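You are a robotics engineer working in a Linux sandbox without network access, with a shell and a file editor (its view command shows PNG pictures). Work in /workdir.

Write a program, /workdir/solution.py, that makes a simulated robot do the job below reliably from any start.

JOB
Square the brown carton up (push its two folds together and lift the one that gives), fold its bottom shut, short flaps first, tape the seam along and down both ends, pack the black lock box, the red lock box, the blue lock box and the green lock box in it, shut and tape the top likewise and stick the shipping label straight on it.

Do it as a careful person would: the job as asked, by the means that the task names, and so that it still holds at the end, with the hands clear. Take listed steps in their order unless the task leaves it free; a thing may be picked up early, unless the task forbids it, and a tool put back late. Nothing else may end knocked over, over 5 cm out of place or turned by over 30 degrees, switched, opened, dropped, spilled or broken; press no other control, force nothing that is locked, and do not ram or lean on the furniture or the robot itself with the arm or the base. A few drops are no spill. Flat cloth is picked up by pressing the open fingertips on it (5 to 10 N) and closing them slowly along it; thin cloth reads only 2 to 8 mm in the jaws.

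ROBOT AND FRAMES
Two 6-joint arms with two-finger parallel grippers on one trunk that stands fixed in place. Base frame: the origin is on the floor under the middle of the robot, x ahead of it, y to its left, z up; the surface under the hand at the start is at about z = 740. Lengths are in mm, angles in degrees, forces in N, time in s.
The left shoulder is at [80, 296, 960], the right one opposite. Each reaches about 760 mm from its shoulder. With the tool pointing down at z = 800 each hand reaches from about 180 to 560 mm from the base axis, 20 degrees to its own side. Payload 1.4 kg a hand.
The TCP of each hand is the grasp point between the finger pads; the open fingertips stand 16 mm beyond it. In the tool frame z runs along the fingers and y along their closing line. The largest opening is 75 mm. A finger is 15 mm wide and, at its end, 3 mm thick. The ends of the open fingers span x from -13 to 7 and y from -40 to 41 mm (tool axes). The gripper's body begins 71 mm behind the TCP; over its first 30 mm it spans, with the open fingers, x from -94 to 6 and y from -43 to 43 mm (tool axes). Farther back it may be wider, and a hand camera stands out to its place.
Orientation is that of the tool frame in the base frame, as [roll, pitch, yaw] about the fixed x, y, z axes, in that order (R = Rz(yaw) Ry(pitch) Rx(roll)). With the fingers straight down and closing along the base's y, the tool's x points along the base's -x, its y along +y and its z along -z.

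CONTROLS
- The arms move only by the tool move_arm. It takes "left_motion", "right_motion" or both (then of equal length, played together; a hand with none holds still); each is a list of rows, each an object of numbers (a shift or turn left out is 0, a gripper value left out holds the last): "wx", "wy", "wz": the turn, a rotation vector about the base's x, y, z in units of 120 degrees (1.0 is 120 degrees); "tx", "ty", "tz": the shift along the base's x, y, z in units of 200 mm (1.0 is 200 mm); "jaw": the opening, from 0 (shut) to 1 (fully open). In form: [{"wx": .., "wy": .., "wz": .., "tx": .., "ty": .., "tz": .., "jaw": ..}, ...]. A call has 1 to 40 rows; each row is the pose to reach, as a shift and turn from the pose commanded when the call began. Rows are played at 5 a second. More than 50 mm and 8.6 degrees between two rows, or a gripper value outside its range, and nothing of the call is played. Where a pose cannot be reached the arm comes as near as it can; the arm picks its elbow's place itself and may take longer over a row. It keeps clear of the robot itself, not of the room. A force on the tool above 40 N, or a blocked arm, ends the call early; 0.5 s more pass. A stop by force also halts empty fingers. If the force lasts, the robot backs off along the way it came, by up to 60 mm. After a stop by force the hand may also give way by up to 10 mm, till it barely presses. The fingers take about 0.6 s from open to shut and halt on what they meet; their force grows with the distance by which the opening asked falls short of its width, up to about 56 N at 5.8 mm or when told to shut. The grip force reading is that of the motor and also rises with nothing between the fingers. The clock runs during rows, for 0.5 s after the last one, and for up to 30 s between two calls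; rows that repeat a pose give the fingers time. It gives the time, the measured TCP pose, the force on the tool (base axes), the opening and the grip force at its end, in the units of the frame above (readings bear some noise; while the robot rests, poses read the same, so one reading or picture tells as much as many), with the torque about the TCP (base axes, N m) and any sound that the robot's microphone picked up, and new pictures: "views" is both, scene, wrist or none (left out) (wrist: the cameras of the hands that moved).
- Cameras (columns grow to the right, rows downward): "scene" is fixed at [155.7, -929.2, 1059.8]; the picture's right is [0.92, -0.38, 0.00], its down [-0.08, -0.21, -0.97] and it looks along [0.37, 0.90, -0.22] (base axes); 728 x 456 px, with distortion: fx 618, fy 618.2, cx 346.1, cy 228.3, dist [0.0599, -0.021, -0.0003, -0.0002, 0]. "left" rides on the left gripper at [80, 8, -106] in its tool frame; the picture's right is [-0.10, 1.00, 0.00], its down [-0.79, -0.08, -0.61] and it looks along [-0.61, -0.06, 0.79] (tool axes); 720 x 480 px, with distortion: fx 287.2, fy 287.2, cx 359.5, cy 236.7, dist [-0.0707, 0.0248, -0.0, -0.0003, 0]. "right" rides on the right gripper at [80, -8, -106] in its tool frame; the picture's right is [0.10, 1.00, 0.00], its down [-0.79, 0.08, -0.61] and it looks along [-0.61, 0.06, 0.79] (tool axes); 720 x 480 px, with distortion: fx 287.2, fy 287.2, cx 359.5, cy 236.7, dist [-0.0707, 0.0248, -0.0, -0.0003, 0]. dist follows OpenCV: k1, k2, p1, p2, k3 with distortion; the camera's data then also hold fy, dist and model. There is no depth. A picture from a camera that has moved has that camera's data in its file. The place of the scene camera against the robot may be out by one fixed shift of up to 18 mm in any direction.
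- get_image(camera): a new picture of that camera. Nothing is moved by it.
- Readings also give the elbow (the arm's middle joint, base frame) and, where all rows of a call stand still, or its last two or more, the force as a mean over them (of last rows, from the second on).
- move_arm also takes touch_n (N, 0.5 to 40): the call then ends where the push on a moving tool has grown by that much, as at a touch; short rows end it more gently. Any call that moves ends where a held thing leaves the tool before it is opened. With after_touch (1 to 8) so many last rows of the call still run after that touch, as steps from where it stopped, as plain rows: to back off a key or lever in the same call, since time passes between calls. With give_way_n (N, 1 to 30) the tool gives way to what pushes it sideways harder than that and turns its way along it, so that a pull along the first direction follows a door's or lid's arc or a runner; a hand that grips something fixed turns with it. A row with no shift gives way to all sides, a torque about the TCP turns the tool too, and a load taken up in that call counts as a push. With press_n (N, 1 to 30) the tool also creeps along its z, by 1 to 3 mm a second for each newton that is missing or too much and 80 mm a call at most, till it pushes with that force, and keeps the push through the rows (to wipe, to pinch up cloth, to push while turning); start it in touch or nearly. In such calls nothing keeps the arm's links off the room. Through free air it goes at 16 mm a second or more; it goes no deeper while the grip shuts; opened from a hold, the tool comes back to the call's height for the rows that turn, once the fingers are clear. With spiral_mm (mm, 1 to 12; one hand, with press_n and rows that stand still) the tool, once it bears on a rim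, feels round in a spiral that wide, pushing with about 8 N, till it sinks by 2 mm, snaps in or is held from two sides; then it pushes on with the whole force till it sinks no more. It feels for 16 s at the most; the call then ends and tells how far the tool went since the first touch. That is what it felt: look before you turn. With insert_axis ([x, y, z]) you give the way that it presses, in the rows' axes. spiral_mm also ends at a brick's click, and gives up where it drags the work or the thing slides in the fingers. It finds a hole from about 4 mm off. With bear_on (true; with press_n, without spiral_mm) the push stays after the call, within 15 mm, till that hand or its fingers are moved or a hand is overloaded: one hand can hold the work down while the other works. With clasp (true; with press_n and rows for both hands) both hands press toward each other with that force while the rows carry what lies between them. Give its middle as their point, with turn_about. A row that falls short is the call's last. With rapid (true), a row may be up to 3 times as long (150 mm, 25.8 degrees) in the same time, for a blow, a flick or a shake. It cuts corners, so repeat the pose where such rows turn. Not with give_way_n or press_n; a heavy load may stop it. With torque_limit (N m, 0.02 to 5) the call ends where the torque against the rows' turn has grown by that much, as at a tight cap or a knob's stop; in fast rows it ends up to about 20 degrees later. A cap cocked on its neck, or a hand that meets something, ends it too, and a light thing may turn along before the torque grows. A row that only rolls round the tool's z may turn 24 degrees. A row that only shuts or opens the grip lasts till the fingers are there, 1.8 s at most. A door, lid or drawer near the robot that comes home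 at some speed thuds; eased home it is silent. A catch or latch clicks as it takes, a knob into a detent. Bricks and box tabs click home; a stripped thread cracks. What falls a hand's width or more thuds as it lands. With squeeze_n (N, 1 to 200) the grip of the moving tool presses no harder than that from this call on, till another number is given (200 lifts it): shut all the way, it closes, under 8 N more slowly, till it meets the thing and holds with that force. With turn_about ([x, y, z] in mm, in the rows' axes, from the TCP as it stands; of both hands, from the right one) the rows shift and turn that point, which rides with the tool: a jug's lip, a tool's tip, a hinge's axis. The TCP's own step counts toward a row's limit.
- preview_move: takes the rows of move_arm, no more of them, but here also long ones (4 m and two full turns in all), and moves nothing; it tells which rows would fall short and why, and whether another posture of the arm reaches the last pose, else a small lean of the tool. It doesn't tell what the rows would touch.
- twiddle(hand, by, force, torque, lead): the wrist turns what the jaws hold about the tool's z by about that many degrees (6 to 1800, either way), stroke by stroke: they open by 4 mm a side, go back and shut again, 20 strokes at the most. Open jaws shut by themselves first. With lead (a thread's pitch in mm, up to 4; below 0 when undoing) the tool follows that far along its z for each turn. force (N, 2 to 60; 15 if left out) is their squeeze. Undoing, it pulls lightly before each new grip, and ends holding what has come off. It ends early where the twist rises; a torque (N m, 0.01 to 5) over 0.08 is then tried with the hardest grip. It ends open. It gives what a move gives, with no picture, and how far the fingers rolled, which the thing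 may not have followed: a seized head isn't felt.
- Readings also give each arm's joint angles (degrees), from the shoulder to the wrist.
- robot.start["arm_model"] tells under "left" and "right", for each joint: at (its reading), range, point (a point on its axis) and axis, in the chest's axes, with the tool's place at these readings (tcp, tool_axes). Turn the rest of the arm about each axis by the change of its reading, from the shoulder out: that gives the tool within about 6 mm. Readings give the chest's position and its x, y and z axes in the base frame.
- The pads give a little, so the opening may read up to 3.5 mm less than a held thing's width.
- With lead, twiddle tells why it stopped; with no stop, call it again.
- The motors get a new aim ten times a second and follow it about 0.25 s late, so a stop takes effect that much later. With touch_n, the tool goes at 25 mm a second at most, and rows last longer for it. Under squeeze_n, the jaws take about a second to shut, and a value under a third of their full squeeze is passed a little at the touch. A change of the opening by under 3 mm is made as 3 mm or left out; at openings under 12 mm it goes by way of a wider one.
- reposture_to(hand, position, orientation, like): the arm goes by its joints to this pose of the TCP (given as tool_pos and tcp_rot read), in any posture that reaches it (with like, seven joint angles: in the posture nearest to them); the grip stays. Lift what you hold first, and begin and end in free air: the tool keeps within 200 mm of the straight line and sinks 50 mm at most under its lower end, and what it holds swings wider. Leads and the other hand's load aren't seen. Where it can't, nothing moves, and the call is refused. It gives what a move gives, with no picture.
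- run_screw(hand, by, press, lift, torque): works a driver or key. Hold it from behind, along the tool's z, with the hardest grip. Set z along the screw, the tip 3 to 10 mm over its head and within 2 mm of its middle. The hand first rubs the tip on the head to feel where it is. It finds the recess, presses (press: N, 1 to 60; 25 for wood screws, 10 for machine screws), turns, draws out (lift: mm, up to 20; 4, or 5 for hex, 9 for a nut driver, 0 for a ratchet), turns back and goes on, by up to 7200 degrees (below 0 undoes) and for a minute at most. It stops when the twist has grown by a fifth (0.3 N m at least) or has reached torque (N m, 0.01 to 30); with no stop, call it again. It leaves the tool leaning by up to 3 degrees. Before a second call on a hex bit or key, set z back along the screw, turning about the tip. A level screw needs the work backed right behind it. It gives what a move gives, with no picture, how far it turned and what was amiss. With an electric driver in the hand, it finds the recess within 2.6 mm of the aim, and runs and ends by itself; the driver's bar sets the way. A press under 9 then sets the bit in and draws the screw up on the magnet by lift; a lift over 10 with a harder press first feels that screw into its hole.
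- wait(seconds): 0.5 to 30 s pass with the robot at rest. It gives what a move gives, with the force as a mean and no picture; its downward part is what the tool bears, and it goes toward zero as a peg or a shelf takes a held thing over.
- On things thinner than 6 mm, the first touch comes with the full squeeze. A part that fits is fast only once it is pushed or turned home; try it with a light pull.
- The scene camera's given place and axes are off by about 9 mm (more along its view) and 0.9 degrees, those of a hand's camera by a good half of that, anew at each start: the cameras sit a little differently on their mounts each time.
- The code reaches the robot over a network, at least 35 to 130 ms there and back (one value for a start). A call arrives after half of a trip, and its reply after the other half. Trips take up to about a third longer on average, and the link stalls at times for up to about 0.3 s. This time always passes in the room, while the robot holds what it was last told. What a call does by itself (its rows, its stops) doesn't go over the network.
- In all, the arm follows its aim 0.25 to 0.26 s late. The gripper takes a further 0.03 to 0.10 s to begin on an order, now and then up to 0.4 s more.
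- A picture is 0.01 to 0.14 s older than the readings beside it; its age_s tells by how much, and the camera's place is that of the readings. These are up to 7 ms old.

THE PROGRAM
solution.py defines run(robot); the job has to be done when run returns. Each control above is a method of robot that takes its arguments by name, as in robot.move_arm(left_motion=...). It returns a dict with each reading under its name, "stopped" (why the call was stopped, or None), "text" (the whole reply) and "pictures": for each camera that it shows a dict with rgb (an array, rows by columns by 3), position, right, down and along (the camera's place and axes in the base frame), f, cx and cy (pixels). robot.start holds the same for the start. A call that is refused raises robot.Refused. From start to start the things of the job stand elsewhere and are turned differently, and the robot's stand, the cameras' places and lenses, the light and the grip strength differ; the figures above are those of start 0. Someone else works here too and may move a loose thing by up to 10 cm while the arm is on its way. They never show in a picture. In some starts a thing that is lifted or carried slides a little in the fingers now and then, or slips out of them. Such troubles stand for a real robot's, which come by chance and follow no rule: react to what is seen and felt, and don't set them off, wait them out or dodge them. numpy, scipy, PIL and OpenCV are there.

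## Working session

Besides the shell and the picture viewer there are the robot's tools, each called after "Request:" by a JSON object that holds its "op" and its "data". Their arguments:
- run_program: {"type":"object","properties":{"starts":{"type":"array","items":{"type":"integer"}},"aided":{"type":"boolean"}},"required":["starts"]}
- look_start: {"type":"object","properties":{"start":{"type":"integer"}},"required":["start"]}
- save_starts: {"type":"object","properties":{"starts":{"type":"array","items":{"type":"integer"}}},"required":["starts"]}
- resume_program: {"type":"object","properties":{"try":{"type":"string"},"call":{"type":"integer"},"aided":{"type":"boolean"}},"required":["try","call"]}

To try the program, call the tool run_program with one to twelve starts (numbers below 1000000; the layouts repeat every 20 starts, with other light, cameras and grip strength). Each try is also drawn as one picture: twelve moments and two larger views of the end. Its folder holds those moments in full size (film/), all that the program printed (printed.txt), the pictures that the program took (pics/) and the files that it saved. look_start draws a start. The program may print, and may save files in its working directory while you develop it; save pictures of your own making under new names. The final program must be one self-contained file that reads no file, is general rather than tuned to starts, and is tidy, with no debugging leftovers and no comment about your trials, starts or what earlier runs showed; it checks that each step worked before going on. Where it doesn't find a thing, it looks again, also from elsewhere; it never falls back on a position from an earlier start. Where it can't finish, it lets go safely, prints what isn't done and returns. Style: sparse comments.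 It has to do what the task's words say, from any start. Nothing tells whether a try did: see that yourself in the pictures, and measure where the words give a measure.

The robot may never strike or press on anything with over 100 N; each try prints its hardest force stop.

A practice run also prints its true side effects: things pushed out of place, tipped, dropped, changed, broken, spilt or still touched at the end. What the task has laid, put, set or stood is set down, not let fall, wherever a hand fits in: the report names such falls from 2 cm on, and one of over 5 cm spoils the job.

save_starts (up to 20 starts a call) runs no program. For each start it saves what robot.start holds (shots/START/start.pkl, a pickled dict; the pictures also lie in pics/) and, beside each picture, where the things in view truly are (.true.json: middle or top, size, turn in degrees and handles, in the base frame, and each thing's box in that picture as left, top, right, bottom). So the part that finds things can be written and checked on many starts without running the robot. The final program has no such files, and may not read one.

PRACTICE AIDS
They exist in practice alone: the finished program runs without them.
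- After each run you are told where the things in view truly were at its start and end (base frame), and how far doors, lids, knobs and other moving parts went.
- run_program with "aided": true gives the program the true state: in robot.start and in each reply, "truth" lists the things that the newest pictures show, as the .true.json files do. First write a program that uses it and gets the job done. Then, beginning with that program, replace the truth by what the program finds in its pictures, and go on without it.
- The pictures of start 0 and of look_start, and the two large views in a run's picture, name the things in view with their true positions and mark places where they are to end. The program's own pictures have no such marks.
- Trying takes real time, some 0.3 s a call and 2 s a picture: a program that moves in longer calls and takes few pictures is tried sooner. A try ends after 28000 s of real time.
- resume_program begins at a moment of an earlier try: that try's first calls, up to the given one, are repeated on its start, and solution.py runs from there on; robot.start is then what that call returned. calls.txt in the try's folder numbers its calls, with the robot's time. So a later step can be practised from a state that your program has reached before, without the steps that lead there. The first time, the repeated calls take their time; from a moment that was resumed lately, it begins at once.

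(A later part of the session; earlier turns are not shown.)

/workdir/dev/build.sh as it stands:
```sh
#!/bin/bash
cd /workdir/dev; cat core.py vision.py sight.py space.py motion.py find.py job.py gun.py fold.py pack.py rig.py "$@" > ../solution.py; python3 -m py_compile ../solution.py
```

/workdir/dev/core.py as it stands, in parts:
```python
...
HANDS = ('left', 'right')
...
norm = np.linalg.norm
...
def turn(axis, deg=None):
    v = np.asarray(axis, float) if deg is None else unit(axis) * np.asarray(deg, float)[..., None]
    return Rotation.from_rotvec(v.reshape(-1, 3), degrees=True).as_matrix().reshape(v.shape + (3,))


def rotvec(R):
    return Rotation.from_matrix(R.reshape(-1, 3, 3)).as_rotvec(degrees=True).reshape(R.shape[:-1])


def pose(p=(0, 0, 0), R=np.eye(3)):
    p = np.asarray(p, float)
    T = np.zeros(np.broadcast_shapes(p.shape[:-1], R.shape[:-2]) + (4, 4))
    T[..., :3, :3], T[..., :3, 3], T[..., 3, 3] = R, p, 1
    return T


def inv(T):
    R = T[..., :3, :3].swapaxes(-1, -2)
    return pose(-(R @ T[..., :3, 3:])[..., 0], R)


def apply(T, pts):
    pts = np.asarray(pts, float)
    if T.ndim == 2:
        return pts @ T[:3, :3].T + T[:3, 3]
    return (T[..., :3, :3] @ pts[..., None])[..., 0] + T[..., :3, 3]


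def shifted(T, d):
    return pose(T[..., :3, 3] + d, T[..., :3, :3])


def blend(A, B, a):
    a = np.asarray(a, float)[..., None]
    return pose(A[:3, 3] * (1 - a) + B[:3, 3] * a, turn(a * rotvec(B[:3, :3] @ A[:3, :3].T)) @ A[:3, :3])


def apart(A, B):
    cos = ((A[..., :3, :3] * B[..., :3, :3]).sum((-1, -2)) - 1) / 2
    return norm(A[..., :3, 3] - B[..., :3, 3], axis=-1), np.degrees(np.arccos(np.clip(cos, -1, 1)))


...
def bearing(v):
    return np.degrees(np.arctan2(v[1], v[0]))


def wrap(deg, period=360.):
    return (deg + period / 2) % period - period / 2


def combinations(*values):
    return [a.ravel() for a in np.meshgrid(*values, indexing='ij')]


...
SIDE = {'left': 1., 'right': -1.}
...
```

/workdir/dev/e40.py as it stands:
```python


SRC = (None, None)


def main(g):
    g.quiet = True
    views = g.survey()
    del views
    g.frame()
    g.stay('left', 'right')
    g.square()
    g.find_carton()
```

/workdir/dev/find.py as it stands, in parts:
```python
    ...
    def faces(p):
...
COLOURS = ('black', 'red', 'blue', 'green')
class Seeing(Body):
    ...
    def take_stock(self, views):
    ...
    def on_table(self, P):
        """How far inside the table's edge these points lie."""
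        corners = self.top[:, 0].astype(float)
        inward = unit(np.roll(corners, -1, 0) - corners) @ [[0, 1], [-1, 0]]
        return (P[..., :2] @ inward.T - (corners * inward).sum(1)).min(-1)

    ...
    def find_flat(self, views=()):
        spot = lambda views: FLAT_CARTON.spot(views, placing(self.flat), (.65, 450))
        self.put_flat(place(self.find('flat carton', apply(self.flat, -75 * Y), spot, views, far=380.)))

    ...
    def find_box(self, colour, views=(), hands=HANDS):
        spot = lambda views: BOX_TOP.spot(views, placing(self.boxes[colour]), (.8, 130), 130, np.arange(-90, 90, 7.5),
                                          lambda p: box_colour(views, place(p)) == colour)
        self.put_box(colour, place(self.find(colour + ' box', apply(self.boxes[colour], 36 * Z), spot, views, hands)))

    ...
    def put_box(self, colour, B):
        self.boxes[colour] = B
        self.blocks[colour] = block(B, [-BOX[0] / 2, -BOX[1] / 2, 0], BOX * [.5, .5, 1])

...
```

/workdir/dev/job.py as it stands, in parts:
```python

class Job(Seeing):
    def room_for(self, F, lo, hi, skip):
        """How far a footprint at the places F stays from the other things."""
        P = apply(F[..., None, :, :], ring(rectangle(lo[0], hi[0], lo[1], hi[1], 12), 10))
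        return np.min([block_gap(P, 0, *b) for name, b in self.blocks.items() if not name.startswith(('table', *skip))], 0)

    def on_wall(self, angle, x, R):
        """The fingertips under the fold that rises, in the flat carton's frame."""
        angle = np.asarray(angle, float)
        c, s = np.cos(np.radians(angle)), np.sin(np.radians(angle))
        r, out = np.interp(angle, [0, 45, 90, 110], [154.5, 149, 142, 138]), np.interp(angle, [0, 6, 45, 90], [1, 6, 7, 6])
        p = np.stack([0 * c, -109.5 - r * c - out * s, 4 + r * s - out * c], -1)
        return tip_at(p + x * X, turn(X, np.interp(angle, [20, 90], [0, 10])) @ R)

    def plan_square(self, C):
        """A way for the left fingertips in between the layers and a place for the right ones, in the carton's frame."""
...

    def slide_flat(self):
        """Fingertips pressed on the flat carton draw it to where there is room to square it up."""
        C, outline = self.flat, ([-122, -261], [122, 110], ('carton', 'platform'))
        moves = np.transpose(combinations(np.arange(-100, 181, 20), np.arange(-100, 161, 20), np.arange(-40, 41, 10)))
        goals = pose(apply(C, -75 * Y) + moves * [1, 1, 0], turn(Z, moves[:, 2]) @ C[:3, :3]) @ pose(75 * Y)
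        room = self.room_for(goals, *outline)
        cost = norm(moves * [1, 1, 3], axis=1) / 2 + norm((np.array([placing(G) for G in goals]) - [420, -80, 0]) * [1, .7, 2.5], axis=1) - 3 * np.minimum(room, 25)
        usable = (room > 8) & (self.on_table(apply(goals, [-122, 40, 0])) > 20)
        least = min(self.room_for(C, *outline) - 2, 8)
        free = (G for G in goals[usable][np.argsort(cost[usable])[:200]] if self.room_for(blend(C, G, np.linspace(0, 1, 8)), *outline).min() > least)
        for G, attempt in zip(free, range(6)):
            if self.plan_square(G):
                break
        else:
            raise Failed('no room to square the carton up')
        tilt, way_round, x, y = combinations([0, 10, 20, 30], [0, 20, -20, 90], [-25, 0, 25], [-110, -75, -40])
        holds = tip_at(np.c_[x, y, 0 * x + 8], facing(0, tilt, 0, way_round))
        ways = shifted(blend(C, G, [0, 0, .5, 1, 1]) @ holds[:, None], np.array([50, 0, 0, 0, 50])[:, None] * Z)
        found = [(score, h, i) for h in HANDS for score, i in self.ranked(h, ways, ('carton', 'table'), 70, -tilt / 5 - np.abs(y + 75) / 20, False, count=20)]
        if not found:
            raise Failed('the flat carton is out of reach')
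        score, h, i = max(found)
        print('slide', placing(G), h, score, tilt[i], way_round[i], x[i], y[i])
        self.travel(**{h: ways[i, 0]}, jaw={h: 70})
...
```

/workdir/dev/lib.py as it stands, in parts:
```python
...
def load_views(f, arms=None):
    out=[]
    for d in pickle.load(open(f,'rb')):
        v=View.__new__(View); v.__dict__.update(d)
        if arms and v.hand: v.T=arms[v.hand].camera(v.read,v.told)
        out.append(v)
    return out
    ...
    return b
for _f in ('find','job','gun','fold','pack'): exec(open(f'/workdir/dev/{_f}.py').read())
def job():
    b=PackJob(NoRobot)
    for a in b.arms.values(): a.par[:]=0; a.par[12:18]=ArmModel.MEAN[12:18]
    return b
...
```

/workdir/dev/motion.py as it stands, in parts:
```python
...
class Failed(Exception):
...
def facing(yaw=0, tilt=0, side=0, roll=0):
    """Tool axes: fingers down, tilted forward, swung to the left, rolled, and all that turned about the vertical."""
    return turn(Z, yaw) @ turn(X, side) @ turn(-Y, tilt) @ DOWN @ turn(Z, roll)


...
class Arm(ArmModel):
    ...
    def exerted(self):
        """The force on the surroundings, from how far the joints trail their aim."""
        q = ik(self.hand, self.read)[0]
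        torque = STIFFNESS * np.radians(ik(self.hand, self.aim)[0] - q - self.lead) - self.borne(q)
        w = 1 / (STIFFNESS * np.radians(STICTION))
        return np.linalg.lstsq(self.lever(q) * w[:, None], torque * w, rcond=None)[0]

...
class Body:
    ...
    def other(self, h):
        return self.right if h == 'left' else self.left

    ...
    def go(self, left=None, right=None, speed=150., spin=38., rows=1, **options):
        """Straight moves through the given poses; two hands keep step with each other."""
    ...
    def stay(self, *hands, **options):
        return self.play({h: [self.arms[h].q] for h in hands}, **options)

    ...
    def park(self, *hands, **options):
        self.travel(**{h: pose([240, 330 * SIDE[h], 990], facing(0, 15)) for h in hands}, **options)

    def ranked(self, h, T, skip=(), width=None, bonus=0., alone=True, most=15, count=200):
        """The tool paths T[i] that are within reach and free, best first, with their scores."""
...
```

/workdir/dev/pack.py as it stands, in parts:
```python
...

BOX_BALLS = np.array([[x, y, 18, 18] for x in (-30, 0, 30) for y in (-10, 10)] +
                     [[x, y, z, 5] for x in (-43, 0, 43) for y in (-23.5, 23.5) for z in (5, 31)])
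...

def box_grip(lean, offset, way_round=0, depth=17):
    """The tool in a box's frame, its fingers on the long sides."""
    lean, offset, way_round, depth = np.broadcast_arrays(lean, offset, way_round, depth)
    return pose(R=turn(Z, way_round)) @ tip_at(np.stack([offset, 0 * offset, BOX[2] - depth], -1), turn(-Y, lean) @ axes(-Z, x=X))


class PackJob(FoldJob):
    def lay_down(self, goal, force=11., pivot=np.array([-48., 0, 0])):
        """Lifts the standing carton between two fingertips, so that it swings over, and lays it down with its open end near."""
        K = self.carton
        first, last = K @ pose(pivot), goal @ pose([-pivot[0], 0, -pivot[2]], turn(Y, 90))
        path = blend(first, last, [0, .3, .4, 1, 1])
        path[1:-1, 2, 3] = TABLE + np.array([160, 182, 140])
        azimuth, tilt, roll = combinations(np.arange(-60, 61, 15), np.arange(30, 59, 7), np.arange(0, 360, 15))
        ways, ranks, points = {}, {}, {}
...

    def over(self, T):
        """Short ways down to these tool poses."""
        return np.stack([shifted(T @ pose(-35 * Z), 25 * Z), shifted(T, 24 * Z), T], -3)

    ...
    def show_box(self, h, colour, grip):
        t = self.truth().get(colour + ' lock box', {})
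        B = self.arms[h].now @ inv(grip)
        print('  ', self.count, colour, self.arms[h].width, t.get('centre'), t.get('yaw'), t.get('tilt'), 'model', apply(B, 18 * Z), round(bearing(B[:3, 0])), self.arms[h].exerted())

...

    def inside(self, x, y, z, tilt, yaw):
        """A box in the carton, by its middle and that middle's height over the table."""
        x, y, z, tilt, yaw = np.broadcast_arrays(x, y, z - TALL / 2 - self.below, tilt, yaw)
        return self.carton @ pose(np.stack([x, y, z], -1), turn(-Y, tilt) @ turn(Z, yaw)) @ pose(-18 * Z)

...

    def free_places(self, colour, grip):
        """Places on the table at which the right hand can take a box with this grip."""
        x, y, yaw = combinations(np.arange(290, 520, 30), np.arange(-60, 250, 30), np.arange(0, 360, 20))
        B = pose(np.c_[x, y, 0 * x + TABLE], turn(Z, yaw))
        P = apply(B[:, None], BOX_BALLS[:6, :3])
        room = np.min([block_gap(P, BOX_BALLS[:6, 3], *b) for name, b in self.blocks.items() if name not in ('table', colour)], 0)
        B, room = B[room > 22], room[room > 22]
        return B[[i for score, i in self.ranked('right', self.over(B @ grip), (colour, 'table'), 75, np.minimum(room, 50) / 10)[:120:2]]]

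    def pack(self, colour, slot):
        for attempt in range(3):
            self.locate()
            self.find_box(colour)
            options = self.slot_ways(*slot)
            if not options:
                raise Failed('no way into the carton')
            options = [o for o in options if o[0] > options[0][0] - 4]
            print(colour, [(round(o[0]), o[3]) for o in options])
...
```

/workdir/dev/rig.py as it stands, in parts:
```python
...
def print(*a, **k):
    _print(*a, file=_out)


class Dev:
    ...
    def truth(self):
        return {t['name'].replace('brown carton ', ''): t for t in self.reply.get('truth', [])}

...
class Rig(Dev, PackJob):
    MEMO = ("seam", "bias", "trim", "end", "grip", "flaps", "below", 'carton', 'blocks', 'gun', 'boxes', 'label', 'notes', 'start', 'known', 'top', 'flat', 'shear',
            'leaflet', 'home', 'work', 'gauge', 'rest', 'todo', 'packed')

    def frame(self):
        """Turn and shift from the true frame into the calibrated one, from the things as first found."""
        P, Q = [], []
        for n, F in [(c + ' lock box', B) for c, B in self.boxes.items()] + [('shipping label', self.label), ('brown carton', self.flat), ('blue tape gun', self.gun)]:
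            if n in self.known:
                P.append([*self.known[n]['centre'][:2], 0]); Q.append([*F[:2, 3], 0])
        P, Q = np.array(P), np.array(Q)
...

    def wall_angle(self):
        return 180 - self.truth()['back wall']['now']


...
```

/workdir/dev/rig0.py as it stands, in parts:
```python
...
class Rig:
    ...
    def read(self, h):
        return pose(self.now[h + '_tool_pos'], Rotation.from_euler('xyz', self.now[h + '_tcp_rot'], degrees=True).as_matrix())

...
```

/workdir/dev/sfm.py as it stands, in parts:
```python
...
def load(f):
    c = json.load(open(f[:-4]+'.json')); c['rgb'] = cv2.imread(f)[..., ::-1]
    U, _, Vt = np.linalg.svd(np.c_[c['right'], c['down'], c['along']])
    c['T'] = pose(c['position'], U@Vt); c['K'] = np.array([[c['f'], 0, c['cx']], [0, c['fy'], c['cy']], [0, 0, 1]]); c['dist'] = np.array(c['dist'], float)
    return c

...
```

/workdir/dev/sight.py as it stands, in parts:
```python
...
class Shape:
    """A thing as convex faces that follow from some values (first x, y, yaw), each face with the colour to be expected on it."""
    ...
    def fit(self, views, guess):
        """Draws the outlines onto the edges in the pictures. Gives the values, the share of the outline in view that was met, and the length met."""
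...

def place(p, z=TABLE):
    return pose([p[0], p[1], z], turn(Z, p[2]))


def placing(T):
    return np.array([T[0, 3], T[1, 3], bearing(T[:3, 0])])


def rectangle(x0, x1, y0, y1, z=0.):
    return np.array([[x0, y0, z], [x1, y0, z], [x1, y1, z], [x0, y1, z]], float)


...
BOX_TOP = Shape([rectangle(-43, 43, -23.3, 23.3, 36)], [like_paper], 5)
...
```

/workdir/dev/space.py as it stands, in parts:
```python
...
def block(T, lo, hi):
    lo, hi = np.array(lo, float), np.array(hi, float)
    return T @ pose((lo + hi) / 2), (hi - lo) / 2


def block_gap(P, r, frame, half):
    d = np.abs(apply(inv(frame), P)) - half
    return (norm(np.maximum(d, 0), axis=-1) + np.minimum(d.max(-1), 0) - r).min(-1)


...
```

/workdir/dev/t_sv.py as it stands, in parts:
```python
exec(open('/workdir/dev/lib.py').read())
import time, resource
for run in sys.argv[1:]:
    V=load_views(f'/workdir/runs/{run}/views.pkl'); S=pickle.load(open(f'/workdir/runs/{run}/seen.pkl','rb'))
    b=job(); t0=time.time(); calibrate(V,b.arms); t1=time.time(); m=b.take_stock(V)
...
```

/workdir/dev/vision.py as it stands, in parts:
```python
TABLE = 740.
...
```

```bash
cd /workdir/dev; python3 - <<'E'
s=open('sight.py').read()
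s=s.replace("""

def place(p, z=TABLE):""","""
    def carried(self, view, F, doubt, slips):
        \"\"\"The true pose of a thing in the hand that should be at F and may have slipped by one of the given amounts.\"\"\"
        local = self.faces(np.zeros(3)) - TABLE * Z
        moved = lambda p: F @ pose(p[:3], turn(p[3:]))
        free = Shape(lambda p: apply(moved(p), local), self.likes, self.step, doubt)
        p, share, length = max((free.fit([view], np.array(slip, float)) for slip in slips), key=lambda f: f[1] * f[2])
        return moved(p), share, length


def place(p, z=TABLE):""")
open('sight.py','w').write(s)

s=open('job.py').read()
a=s.index("    def room_for("); b=s.index("    def on_wall(")
room=s[a:b]; s=s[:a]+s[b:]
s=s.replace("class Job(Seeing):","class Job(Boxes):")
a=s.index("    def slide_flat("); b=s.index("        tilt, way_round, x, y = combinations([0, 10, 20, 30], [0, 20, -20, 90]")
s=s[:a]+'''    def flat_place(self):
        """A place to which the flat carton can be drawn and where there is room to square it up."""
        C, outline = self.flat, ([-122, -261], [122, 110], ('carton', 'platform'))
        moves = np.transpose(combinations(np.arange(-100, 181, 20), np.arange(-100, 161, 20), np.arange(-40, 41, 10)))
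        goals = pose(apply(C, -75 * Y) + moves * [1, 1, 0], turn(Z, moves[:, 2]) @ C[:3, :3]) @ pose(75 * Y)
        room = self.room_for(goals, *outline)
        cost = norm(moves * [1, 1, 3], axis=1) / 2 + norm((np.array([placing(G) for G in goals]) - FLAT_PLACE) * [1, .7, 2.5], axis=1) - 3 * np.minimum(room, 25)
        usable = (room > 8) & (self.on_table(apply(goals, [-122, 40, 0])) > 20)
        least = min(self.room_for(C, *outline) - 2, 8)
        free = (G for G in goals[usable][np.argsort(cost[usable])[:200]] if self.room_for(blend(C, G, np.linspace(0, 1, 8)), *outline).min() > least)
        return next((G for G, attempt in zip(free, range(8)) if self.plan_square(G)), None)

    def slide_flat(self):
        """Moves boxes that are in the way; then fingertips pressed on the flat carton draw it to a better place."""
        zone = block(place(FLAT_PLACE), [-150, -261, 0], [122, 110, 36])
        order, blocks = sorted(COLOURS, key=lambda c: self.box_gap(self.boxes[c], [zone])), self.blocks
        for count in range(5):
            self.blocks = {name: b for name, b in blocks.items() if name not in order[:count]}
            G, self.blocks = self.flat_place(), blocks
            if G is not None:
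                break
        else:
            raise Failed('no room to square the carton up')
        print('clear', order[:count])
        for colour in order[:count]:
            self.move_box(colour, self.free_places(colour, [block(G, [-190, -270, 0], [130, 150, 36])]))
        self.find_flat()
        C = self.flat
'''+s[b:]
s=s.replace("\n\nclass Job(","\n\nFLAT_PLACE = np.array([420., -80, 0])\n\n\nclass Job(")
open('job.py','w').write(s)

s=open('pack.py').read()
a=s.index("BOX_BALLS = "); b=s.index("SLOTS = "); balls=s[a:b]; s=s[:a]+s[b:]
a=s.index("def box_grip("); b=s.index("class PackJob"); grip=s[a:b]; s=s[:a]+s[b:]
a=s.index("    def over("); b=s.index("    def inside("); s=s[:a]+s[b:]
a=s.index("    def free_places("); b=s.index("    def pack("); s=s[:a]+s[b:]
open('pack.py','w').write(s)
open('boxes.py','w').write('\n\n'+balls+'\n\n'+grip+'''def over(T):
    """Short ways down to these tool poses."""
    return np.stack([shifted(T @ pose(-35 * Z), 25 * Z), shifted(T, 24 * Z), T], -3)


def askew(side):
    return pose(18 * Z, turn(X, side)) @ pose(-18 * Z)


class Boxes(Seeing):
    """Finds room on the table and moves the lock boxes."""

'''+room+'''    def box_gap(self, B, blocks):
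        P = apply(B[..., None, :, :], BOX_BALLS[:, :3])
        return np.min([block_gap(P, BOX_BALLS[:, 3], *b) for b in blocks], 0)

    def choose_work_place(self):
        """Where the carton is to stand, and what has to stay free for it."""
        x, y, yaw = combinations([410, 425, 440], np.arange(-165, -84, 10), [39])
        F = pose(np.c_[x, y, 0 * x + TABLE], turn(Z, yaw))
        skip = ('carton', 'platform', *COLOURS)
        room = np.minimum(self.room_for(F, [-90, -120], [155, 120], skip), 50) + np.minimum(self.room_for(F, [-30, -200], [30, 0], (*skip, 'gun')), 50)
        edge = self.on_table(apply(F[:, None], rectangle(-90, 90, -115, 115))).min(1)
        self.work = F[np.argmax(room + np.minimum(edge, 20) * 3 - np.hypot(x - 425, y + 135) / 3)]
        self.zone = block(self.work, [-95, -125, 0], [155, 125, 36])
        print('work', placing(self.work), room.max(), edge.max())
        for colour in sorted(COLOURS, key=lambda c: self.box_gap(self.boxes[c], [self.zone])):
            if self.box_gap(self.boxes[colour], [self.zone]) < 5:
                self.move_box(colour, self.free_places(colour))

    def free_places(self, colour, avoid=(), grip=None):
        """Places for a box on the table, best first; with a grip, those at which the right hand can take it so."""
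        x, y, yaw = combinations(np.arange(260, 660, 25), np.arange(-60, 400, 25), np.arange(0, 360 if grip is not None else 180, 20))
        B = pose(np.c_[x, y, 0 * x + TABLE], turn(Z, yaw))
        room = self.box_gap(B, [self.zone, *avoid] + [b for name, b in self.blocks.items() if name not in ('table', colour)])
        sides = self.box_gap(B[:, None] @ pose([[0, 30, 0], [0, -30, 0]]), [b for name, b in self.blocks.items() if name not in ('table', colour)]).min(1)
        usable = (room > 18) & (sides > 0) & (self.on_table(B[:, :3, 3]) > 60)
        B, bonus = B[usable], np.minimum(room, 50)[usable] / 10
        if grip is None:
            return B[np.argsort(np.abs(norm(B[:, :2, 3] - [60, 300], axis=1) - 380) / 40 + np.abs(B[:, 1, 3] - 200) / 100 - bonus)[:240:3]]
        return B[[i for score, i in self.ranked('right', over(B @ grip), (colour, 'table'), 75, bonus)[:120:2]]]

    def hold_box(self, h, grip):
        self.grip = grip
        self.arms[h].held = np.c_[apply(inv(grip), BOX_BALLS[:, :3]), BOX_BALLS[:, 3]]

    def take_box(self, h, colour, grip, side=0):
        """False where the box is no longer where it was, or is missed."""
        arm, B = self.arms[h], self.boxes[colour]
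        above = over(B @ askew(side) @ grip)[0]
        self.travel(**{h: above}, jaw={h: 75}, hold=2, views='wrist')
        self.find_box(colour, self.seen())
        if not np.less(apart(B, self.boxes[colour]), (12, 8)).all() or apart(arm.goal, above)[0] > 5:
            return False
        way = over(self.boxes[colour] @ askew(side) @ grip)
        self.go(**{h: way[1:]}, speed=60, hold=1)
        self.stay(h, jaw={h: 0}, hold=4, squeeze_n=20)
        if not 51 < arm.width < 59:
            self.stay(h, jaw={h: 75}, hold=2)
            self.go(**{h: way[1::-1]}, speed=70)
            return False
        del self.blocks[colour]
        self.hold_box(h, grip)
        self.go(**{h: way[1::-1]}, speed=70, hold=1, views='wrist')
        return self.check_box(h, colour)

    def check_box(self, h, colour):
        """Looks how the box sits in the fingers. False where it has left them."""
        arm = self.arms[h]
        B = arm.now @ inv(self.grip)
        if arm.width < 45:
            arm.held = np.zeros((0, 4))
            self.put_box(colour, place(placing(B)))
            self.find_box(colour)
            return False
        seen, share, length = BOX_TOP.carried(self.seen()[0], B, [10, 1.5, 5, 1.5, 6, 1.5], [[x, 0, z, 0, 0, 0] for x in (0, -8, 8) for z in (0, -6)])
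        print('   in hand', colour, (inv(B) @ seen)[:3, 3], rotvec((inv(B) @ seen)[:3, :3]), round(share, 2), round(length))
        if share > .8 and length > 100:
            self.hold_box(h, inv(seen) @ arm.now)
        self.show_box(h, colour)
        return True

    def plan_move(self, colour, places):
        lean, offset, way_round, side = combinations(np.arange(-60, 61, 10), [-20, 0, 20], [0, 180], [-24, -16, -8, 0, 8, 16, 24])
        grips = box_grip(lean, offset, way_round, 20)
        ease = -np.abs(side) - np.abs(lean) / 15 - np.abs(offset) / 10
        options = []
        for h in HANDS:
            found = self.ranked(h, over(self.boxes[colour] @ askew(side) @ grips), (colour, 'table'), 75, ease, most=8)
            if not found or not len(places):
                continue
            score, i = np.array(found[:40]).T
            k, j = combinations(np.arange(len(i)), np.arange(2 * len(places)))
            i, goals = i.astype(int)[k], places[j // 2] @ pose(R=turn(Z, 180. * (j % 2)))
            options += [(s, h, grips[i[n]], side[i[n]], goals[n])
                        for s, n in self.ranked(h, over(goals @ grips[i]), (colour, 'table'), 70, score[k] - j / 24, count=20)[:1]]
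        if not options:
            raise Failed(f'no way to move the {colour} box')
        return max(options, key=lambda o: o[0])

    def move_box(self, colour, places):
        """Sets a box down at one of these places, the earlier the better."""
        for attempt in range(5):
            score, h, grip, side, goal = self.plan_move(colour, places)
            print('move', colour, h, score, side, placing(goal))
            self.park(self.other(h).hand)
            if not self.take_box(h, colour, grip, side):
                continue
            self.travel(**{h: over(goal @ grip)[0]}, views='wrist')
            if not self.check_box(h, colour):
                continue
            way = over(goal @ self.grip)
            self.go(**{h: way[1:]}, speed=50, hold=1)
            self.stay(h, jaw={h: 75}, hold=2)
            self.arms[h].held = np.zeros((0, 4))
            self.put_box(colour, goal)
            self.go(**{h: way[1::-1]}, speed=80, hold=1, views='wrist')
            return self.find_box(colour, self.seen())
        raise Failed(f'the {colour} box cannot be taken')
''')
s=open('rig.py').read()
s=s.replace("""    def wall_angle(self):""","""    def show_box(self, h, colour):
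        t = self.truth().get(colour + ' lock box')
        B = self.arms[h].now @ inv(self.grip)
        print('   box', self.count, colour, self.arms[h].width, t and ('err', apply(B, 18 * Z) - apply(self.gauge, t['centre']), round(wrap(bearing(B[:3, 0]) - t['yaw'] - bearing(self.gauge[:3, 0]), 180), 1), t['tilt']), 'F', self.arms[h].exerted())

    def wall_angle(self):""").replace("'packed')","'packed', 'zone')")
open('rig.py','w').write(s)
s=open('motion.py').read()
s=s.replace("""        self.travel(**{h: pose([240, 330 * SIDE[h], 990], facing(0, 15)) for h in hands}, **options)""","""        goals = {h: pose([240, 330 * SIDE[h], 990], facing(0, 15)) for h in hands}
        if options or any(apart(self.arms[h].goal, T)[0] > 5 for h, T in goals.items()):
            self.travel(**goals, **options)""")
open('motion.py','w').write(s)
E
sed -i 's/find.py job.py/find.py boxes.py job.py/' build.sh; sed -i "s/for _f in ('find',/for _f in ('find','boxes',/" lib.py
sed -i 's/    g.square()/    g.choose_work_place()\n    g.square()/' e40.py; ./build.sh e40.py
cat > /tmp/a.py <<'E'
exec(open('/workdir/dev/lib.py').read())
import time
for run in sys.argv[1:]:
    f=f'/workdir/runs/{run}/stock.pkl'; b=job()
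    if not os.path.exists(f):
        b.take_stock(load_views(f'/workdir/runs/{run}/views.pkl')); pickle.dump({k:v for k,v in b.__dict__.items() if k in ('top','boxes','label','flat','gun','blocks')},open(f,'wb'))
    b.__dict__.update(pickle.load(open(f,'rb'))); t0=time.time()
    class Stop(Exception): pass
    def travel(*a,**k): raise Stop
    def move(c,places):
        s,h,g,side,goal=b.plan_move(c,places); print('move',c,h,round(s),side,placing(goal)); b.put_box(c,goal)
    b.travel=travel; b.move_box=move; b.find_flat=lambda:0
    print(run)
    try: b.choose_work_place(); b.plan_square(b.flat) or b.slide_flat()
    except Stop: pass
    except Failed as e: print(e)
    print(round(time.time()-t0,1))
E
python3 /tmp/a.py 062_start0 063_start{1,5,8,11,16,18,19} 2>&1 | sed -E 's/np\.(float|int)64//g; s/([0-9]\.[0-9])[0-9]{4,}/\1/g' | grep -v -- '-999' | tr '\n' ';' | sed 's/;06/\n06/g'
```

```text
062_start0;work [ 425. -135.   39.] 100.0 53.8;square [419.2 -93.6 -18.3] [((15.575), (33))] [((15.0), (136))] 49.575;0.5
063_start1;work [410. -95.  39.] 100.0 104.6;square [469.4 -24.5   9.3] [((15.575), (33))] [((14.25), (137))] 49.025;0.5
063_start5;work [ 440. -135.   39.] 100.0 7.8;square [434.7 -87.1   3.9] [((15.575), (33))] [((15.0), (136))] 49.575;clear [];slide [434.7 -87.1   3.9] right 15.0 0 90 25 -75;0.6
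063_start8;work [ 410. -125.   39.] 100.0 56.1;move blue left 29 0 [435. 290.  40.];square [ 418.3 -117.2    8.4] [((10.1), (40))] [((15.0), (136))] 42.8;clear [];slide [ 418.3 -117.2    8.4] right 15.0 0 90 25 -75;2.1
063_start11;work [ 410. -115.   39.] 89.2 114.7;move black left 29 0 [585. 240.   0.];move blue left 19 0 [635. 140. 100.];square [386.7 -90.4 -23. ] [((14.575), (26))] [((13.3), (11))] 47.9;clear [];slide [386.7 -90.4 -23. ] right 15.0 0 -20 25 -75;1.3
063_start16;work [ 425. -135.   39.] 100.0 107.6;move blue left 26 0 [385. 365. -40.];square [422.7 -77.5   6.8] [((12.7), (40))] [((12.75), (139))] 45.4;clear [];slide [422.7 -77.5   6.8] right 15.0 0 90 25 -75;1.3
063_start18;work [ 440. -135.   39.] 100.0 5.6;move blue left 30 0 [435. 290. -40.];square [ 479.5 -114.6    1. ] [((15.575), (33))] [((15.0), (136))] 49.575;0.9
063_start19;work [ 410. -165.   39.] 80.5 66.2;move black left 29 0 [460. 115. 100.];no way to move the green box;0.5;
```

```bash
cd /workdir; ls dev; wc -l dev/*.py | tail -50; cat dev/build.sh; cat dev/e40.py
```

```text
bound.pkl
boxes.py
build.sh
bx.py
cal0.pkl
cal1.pkl
cal11.pkl
camerr.py
chk.py
chk2.py
core.py
core_old.py
dry.py
e1.py
e10.py
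e11.py
e12.py
e13.py
e14.py
e15.py
e16.py
e17.py
e18.py
e19.py
e2.py
e20.py
e21.py
e22.py
e23.py
e24.py
e25.py
e26.py
e27.py
e28.py
e29.py
e3.py
e30.py
e31.py
e32.py
e33.py
e4.py
e40.py
e5.py
e6.py
e7.py
e8.py
e9.py
e_cal.py
find.py
fit1.py
fold.py
fold_old.py
fr.py
gun.py
job.py
job_clasp_old.py
kin0.py
kp.py
last.sh
lay.py
layouts.pkl
lg.py
lib.py
mont.py
motion.py
motion_old.py
o.sh
pack.py
pick_cal.py
pv.py
pv2.py
pv3.py
r1.py
r2.py
r3.py
r4.py
r5.py
r6.py
r7.py
rig.py
rig0.py
scan.py
sfm.py
sight.py
space.py
t_ik.py
t_sp.py
t_sp2.py
t_sv.py
vision.py
    17 dev/e32.py
    16 dev/e33.py
    25 dev/e4.py
    14 dev/e40.py
    19 dev/e5.py
    36 dev/e6.py
    19 dev/e7.py
    27 dev/e8.py
    24 dev/e9.py
    26 dev/e_cal.py
   195 dev/find.py
    55 dev/fit1.py
   160 dev/fold.py
   160 dev/fold_old.py
    18 dev/fr.py
    97 dev/gun.py
   174 dev/job.py
    34 dev/job_clasp_old.py
    19 dev/kin0.py
    15 dev/kp.py
    24 dev/lay.py
     9 dev/lg.py
    83 dev/lib.py
    21 dev/mont.py
   275 dev/motion.py
   167 dev/motion_old.py
   113 dev/pack.py
    11 dev/pick_cal.py
    13 dev/pv.py
    27 dev/pv2.py
    28 dev/pv3.py
    15 dev/r1.py
    22 dev/r2.py
    22 dev/r3.py
     9 dev/r4.py
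    10 dev/r5.py
    23 dev/r6.py
    24 dev/r7.py
   165 dev/rig.py
   170 dev/rig0.py
    36 dev/scan.py
    84 dev/sfm.py
   197 dev/sight.py
    50 dev/space.py
    23 dev/t_ik.py
    14 dev/t_sp.py
    22 dev/t_sp2.py
     9 dev/t_sv.py
   214 dev/vision.py
  4162 total
#!/bin/bash
cd /workdir/dev; cat core.py vision.py sight.py space.py motion.py find.py boxes.py job.py gun.py fold.py pack.py rig.py "$@" > ../solution.py; python3 -m py_compile ../solution.py


SRC = (None, None)


def main(g):
    g.quiet = True
    views = g.survey()
    del views
    g.frame()
    g.stay('left', 'right')
    g.choose_work_place()
    g.square()
    g.find_carton()
```

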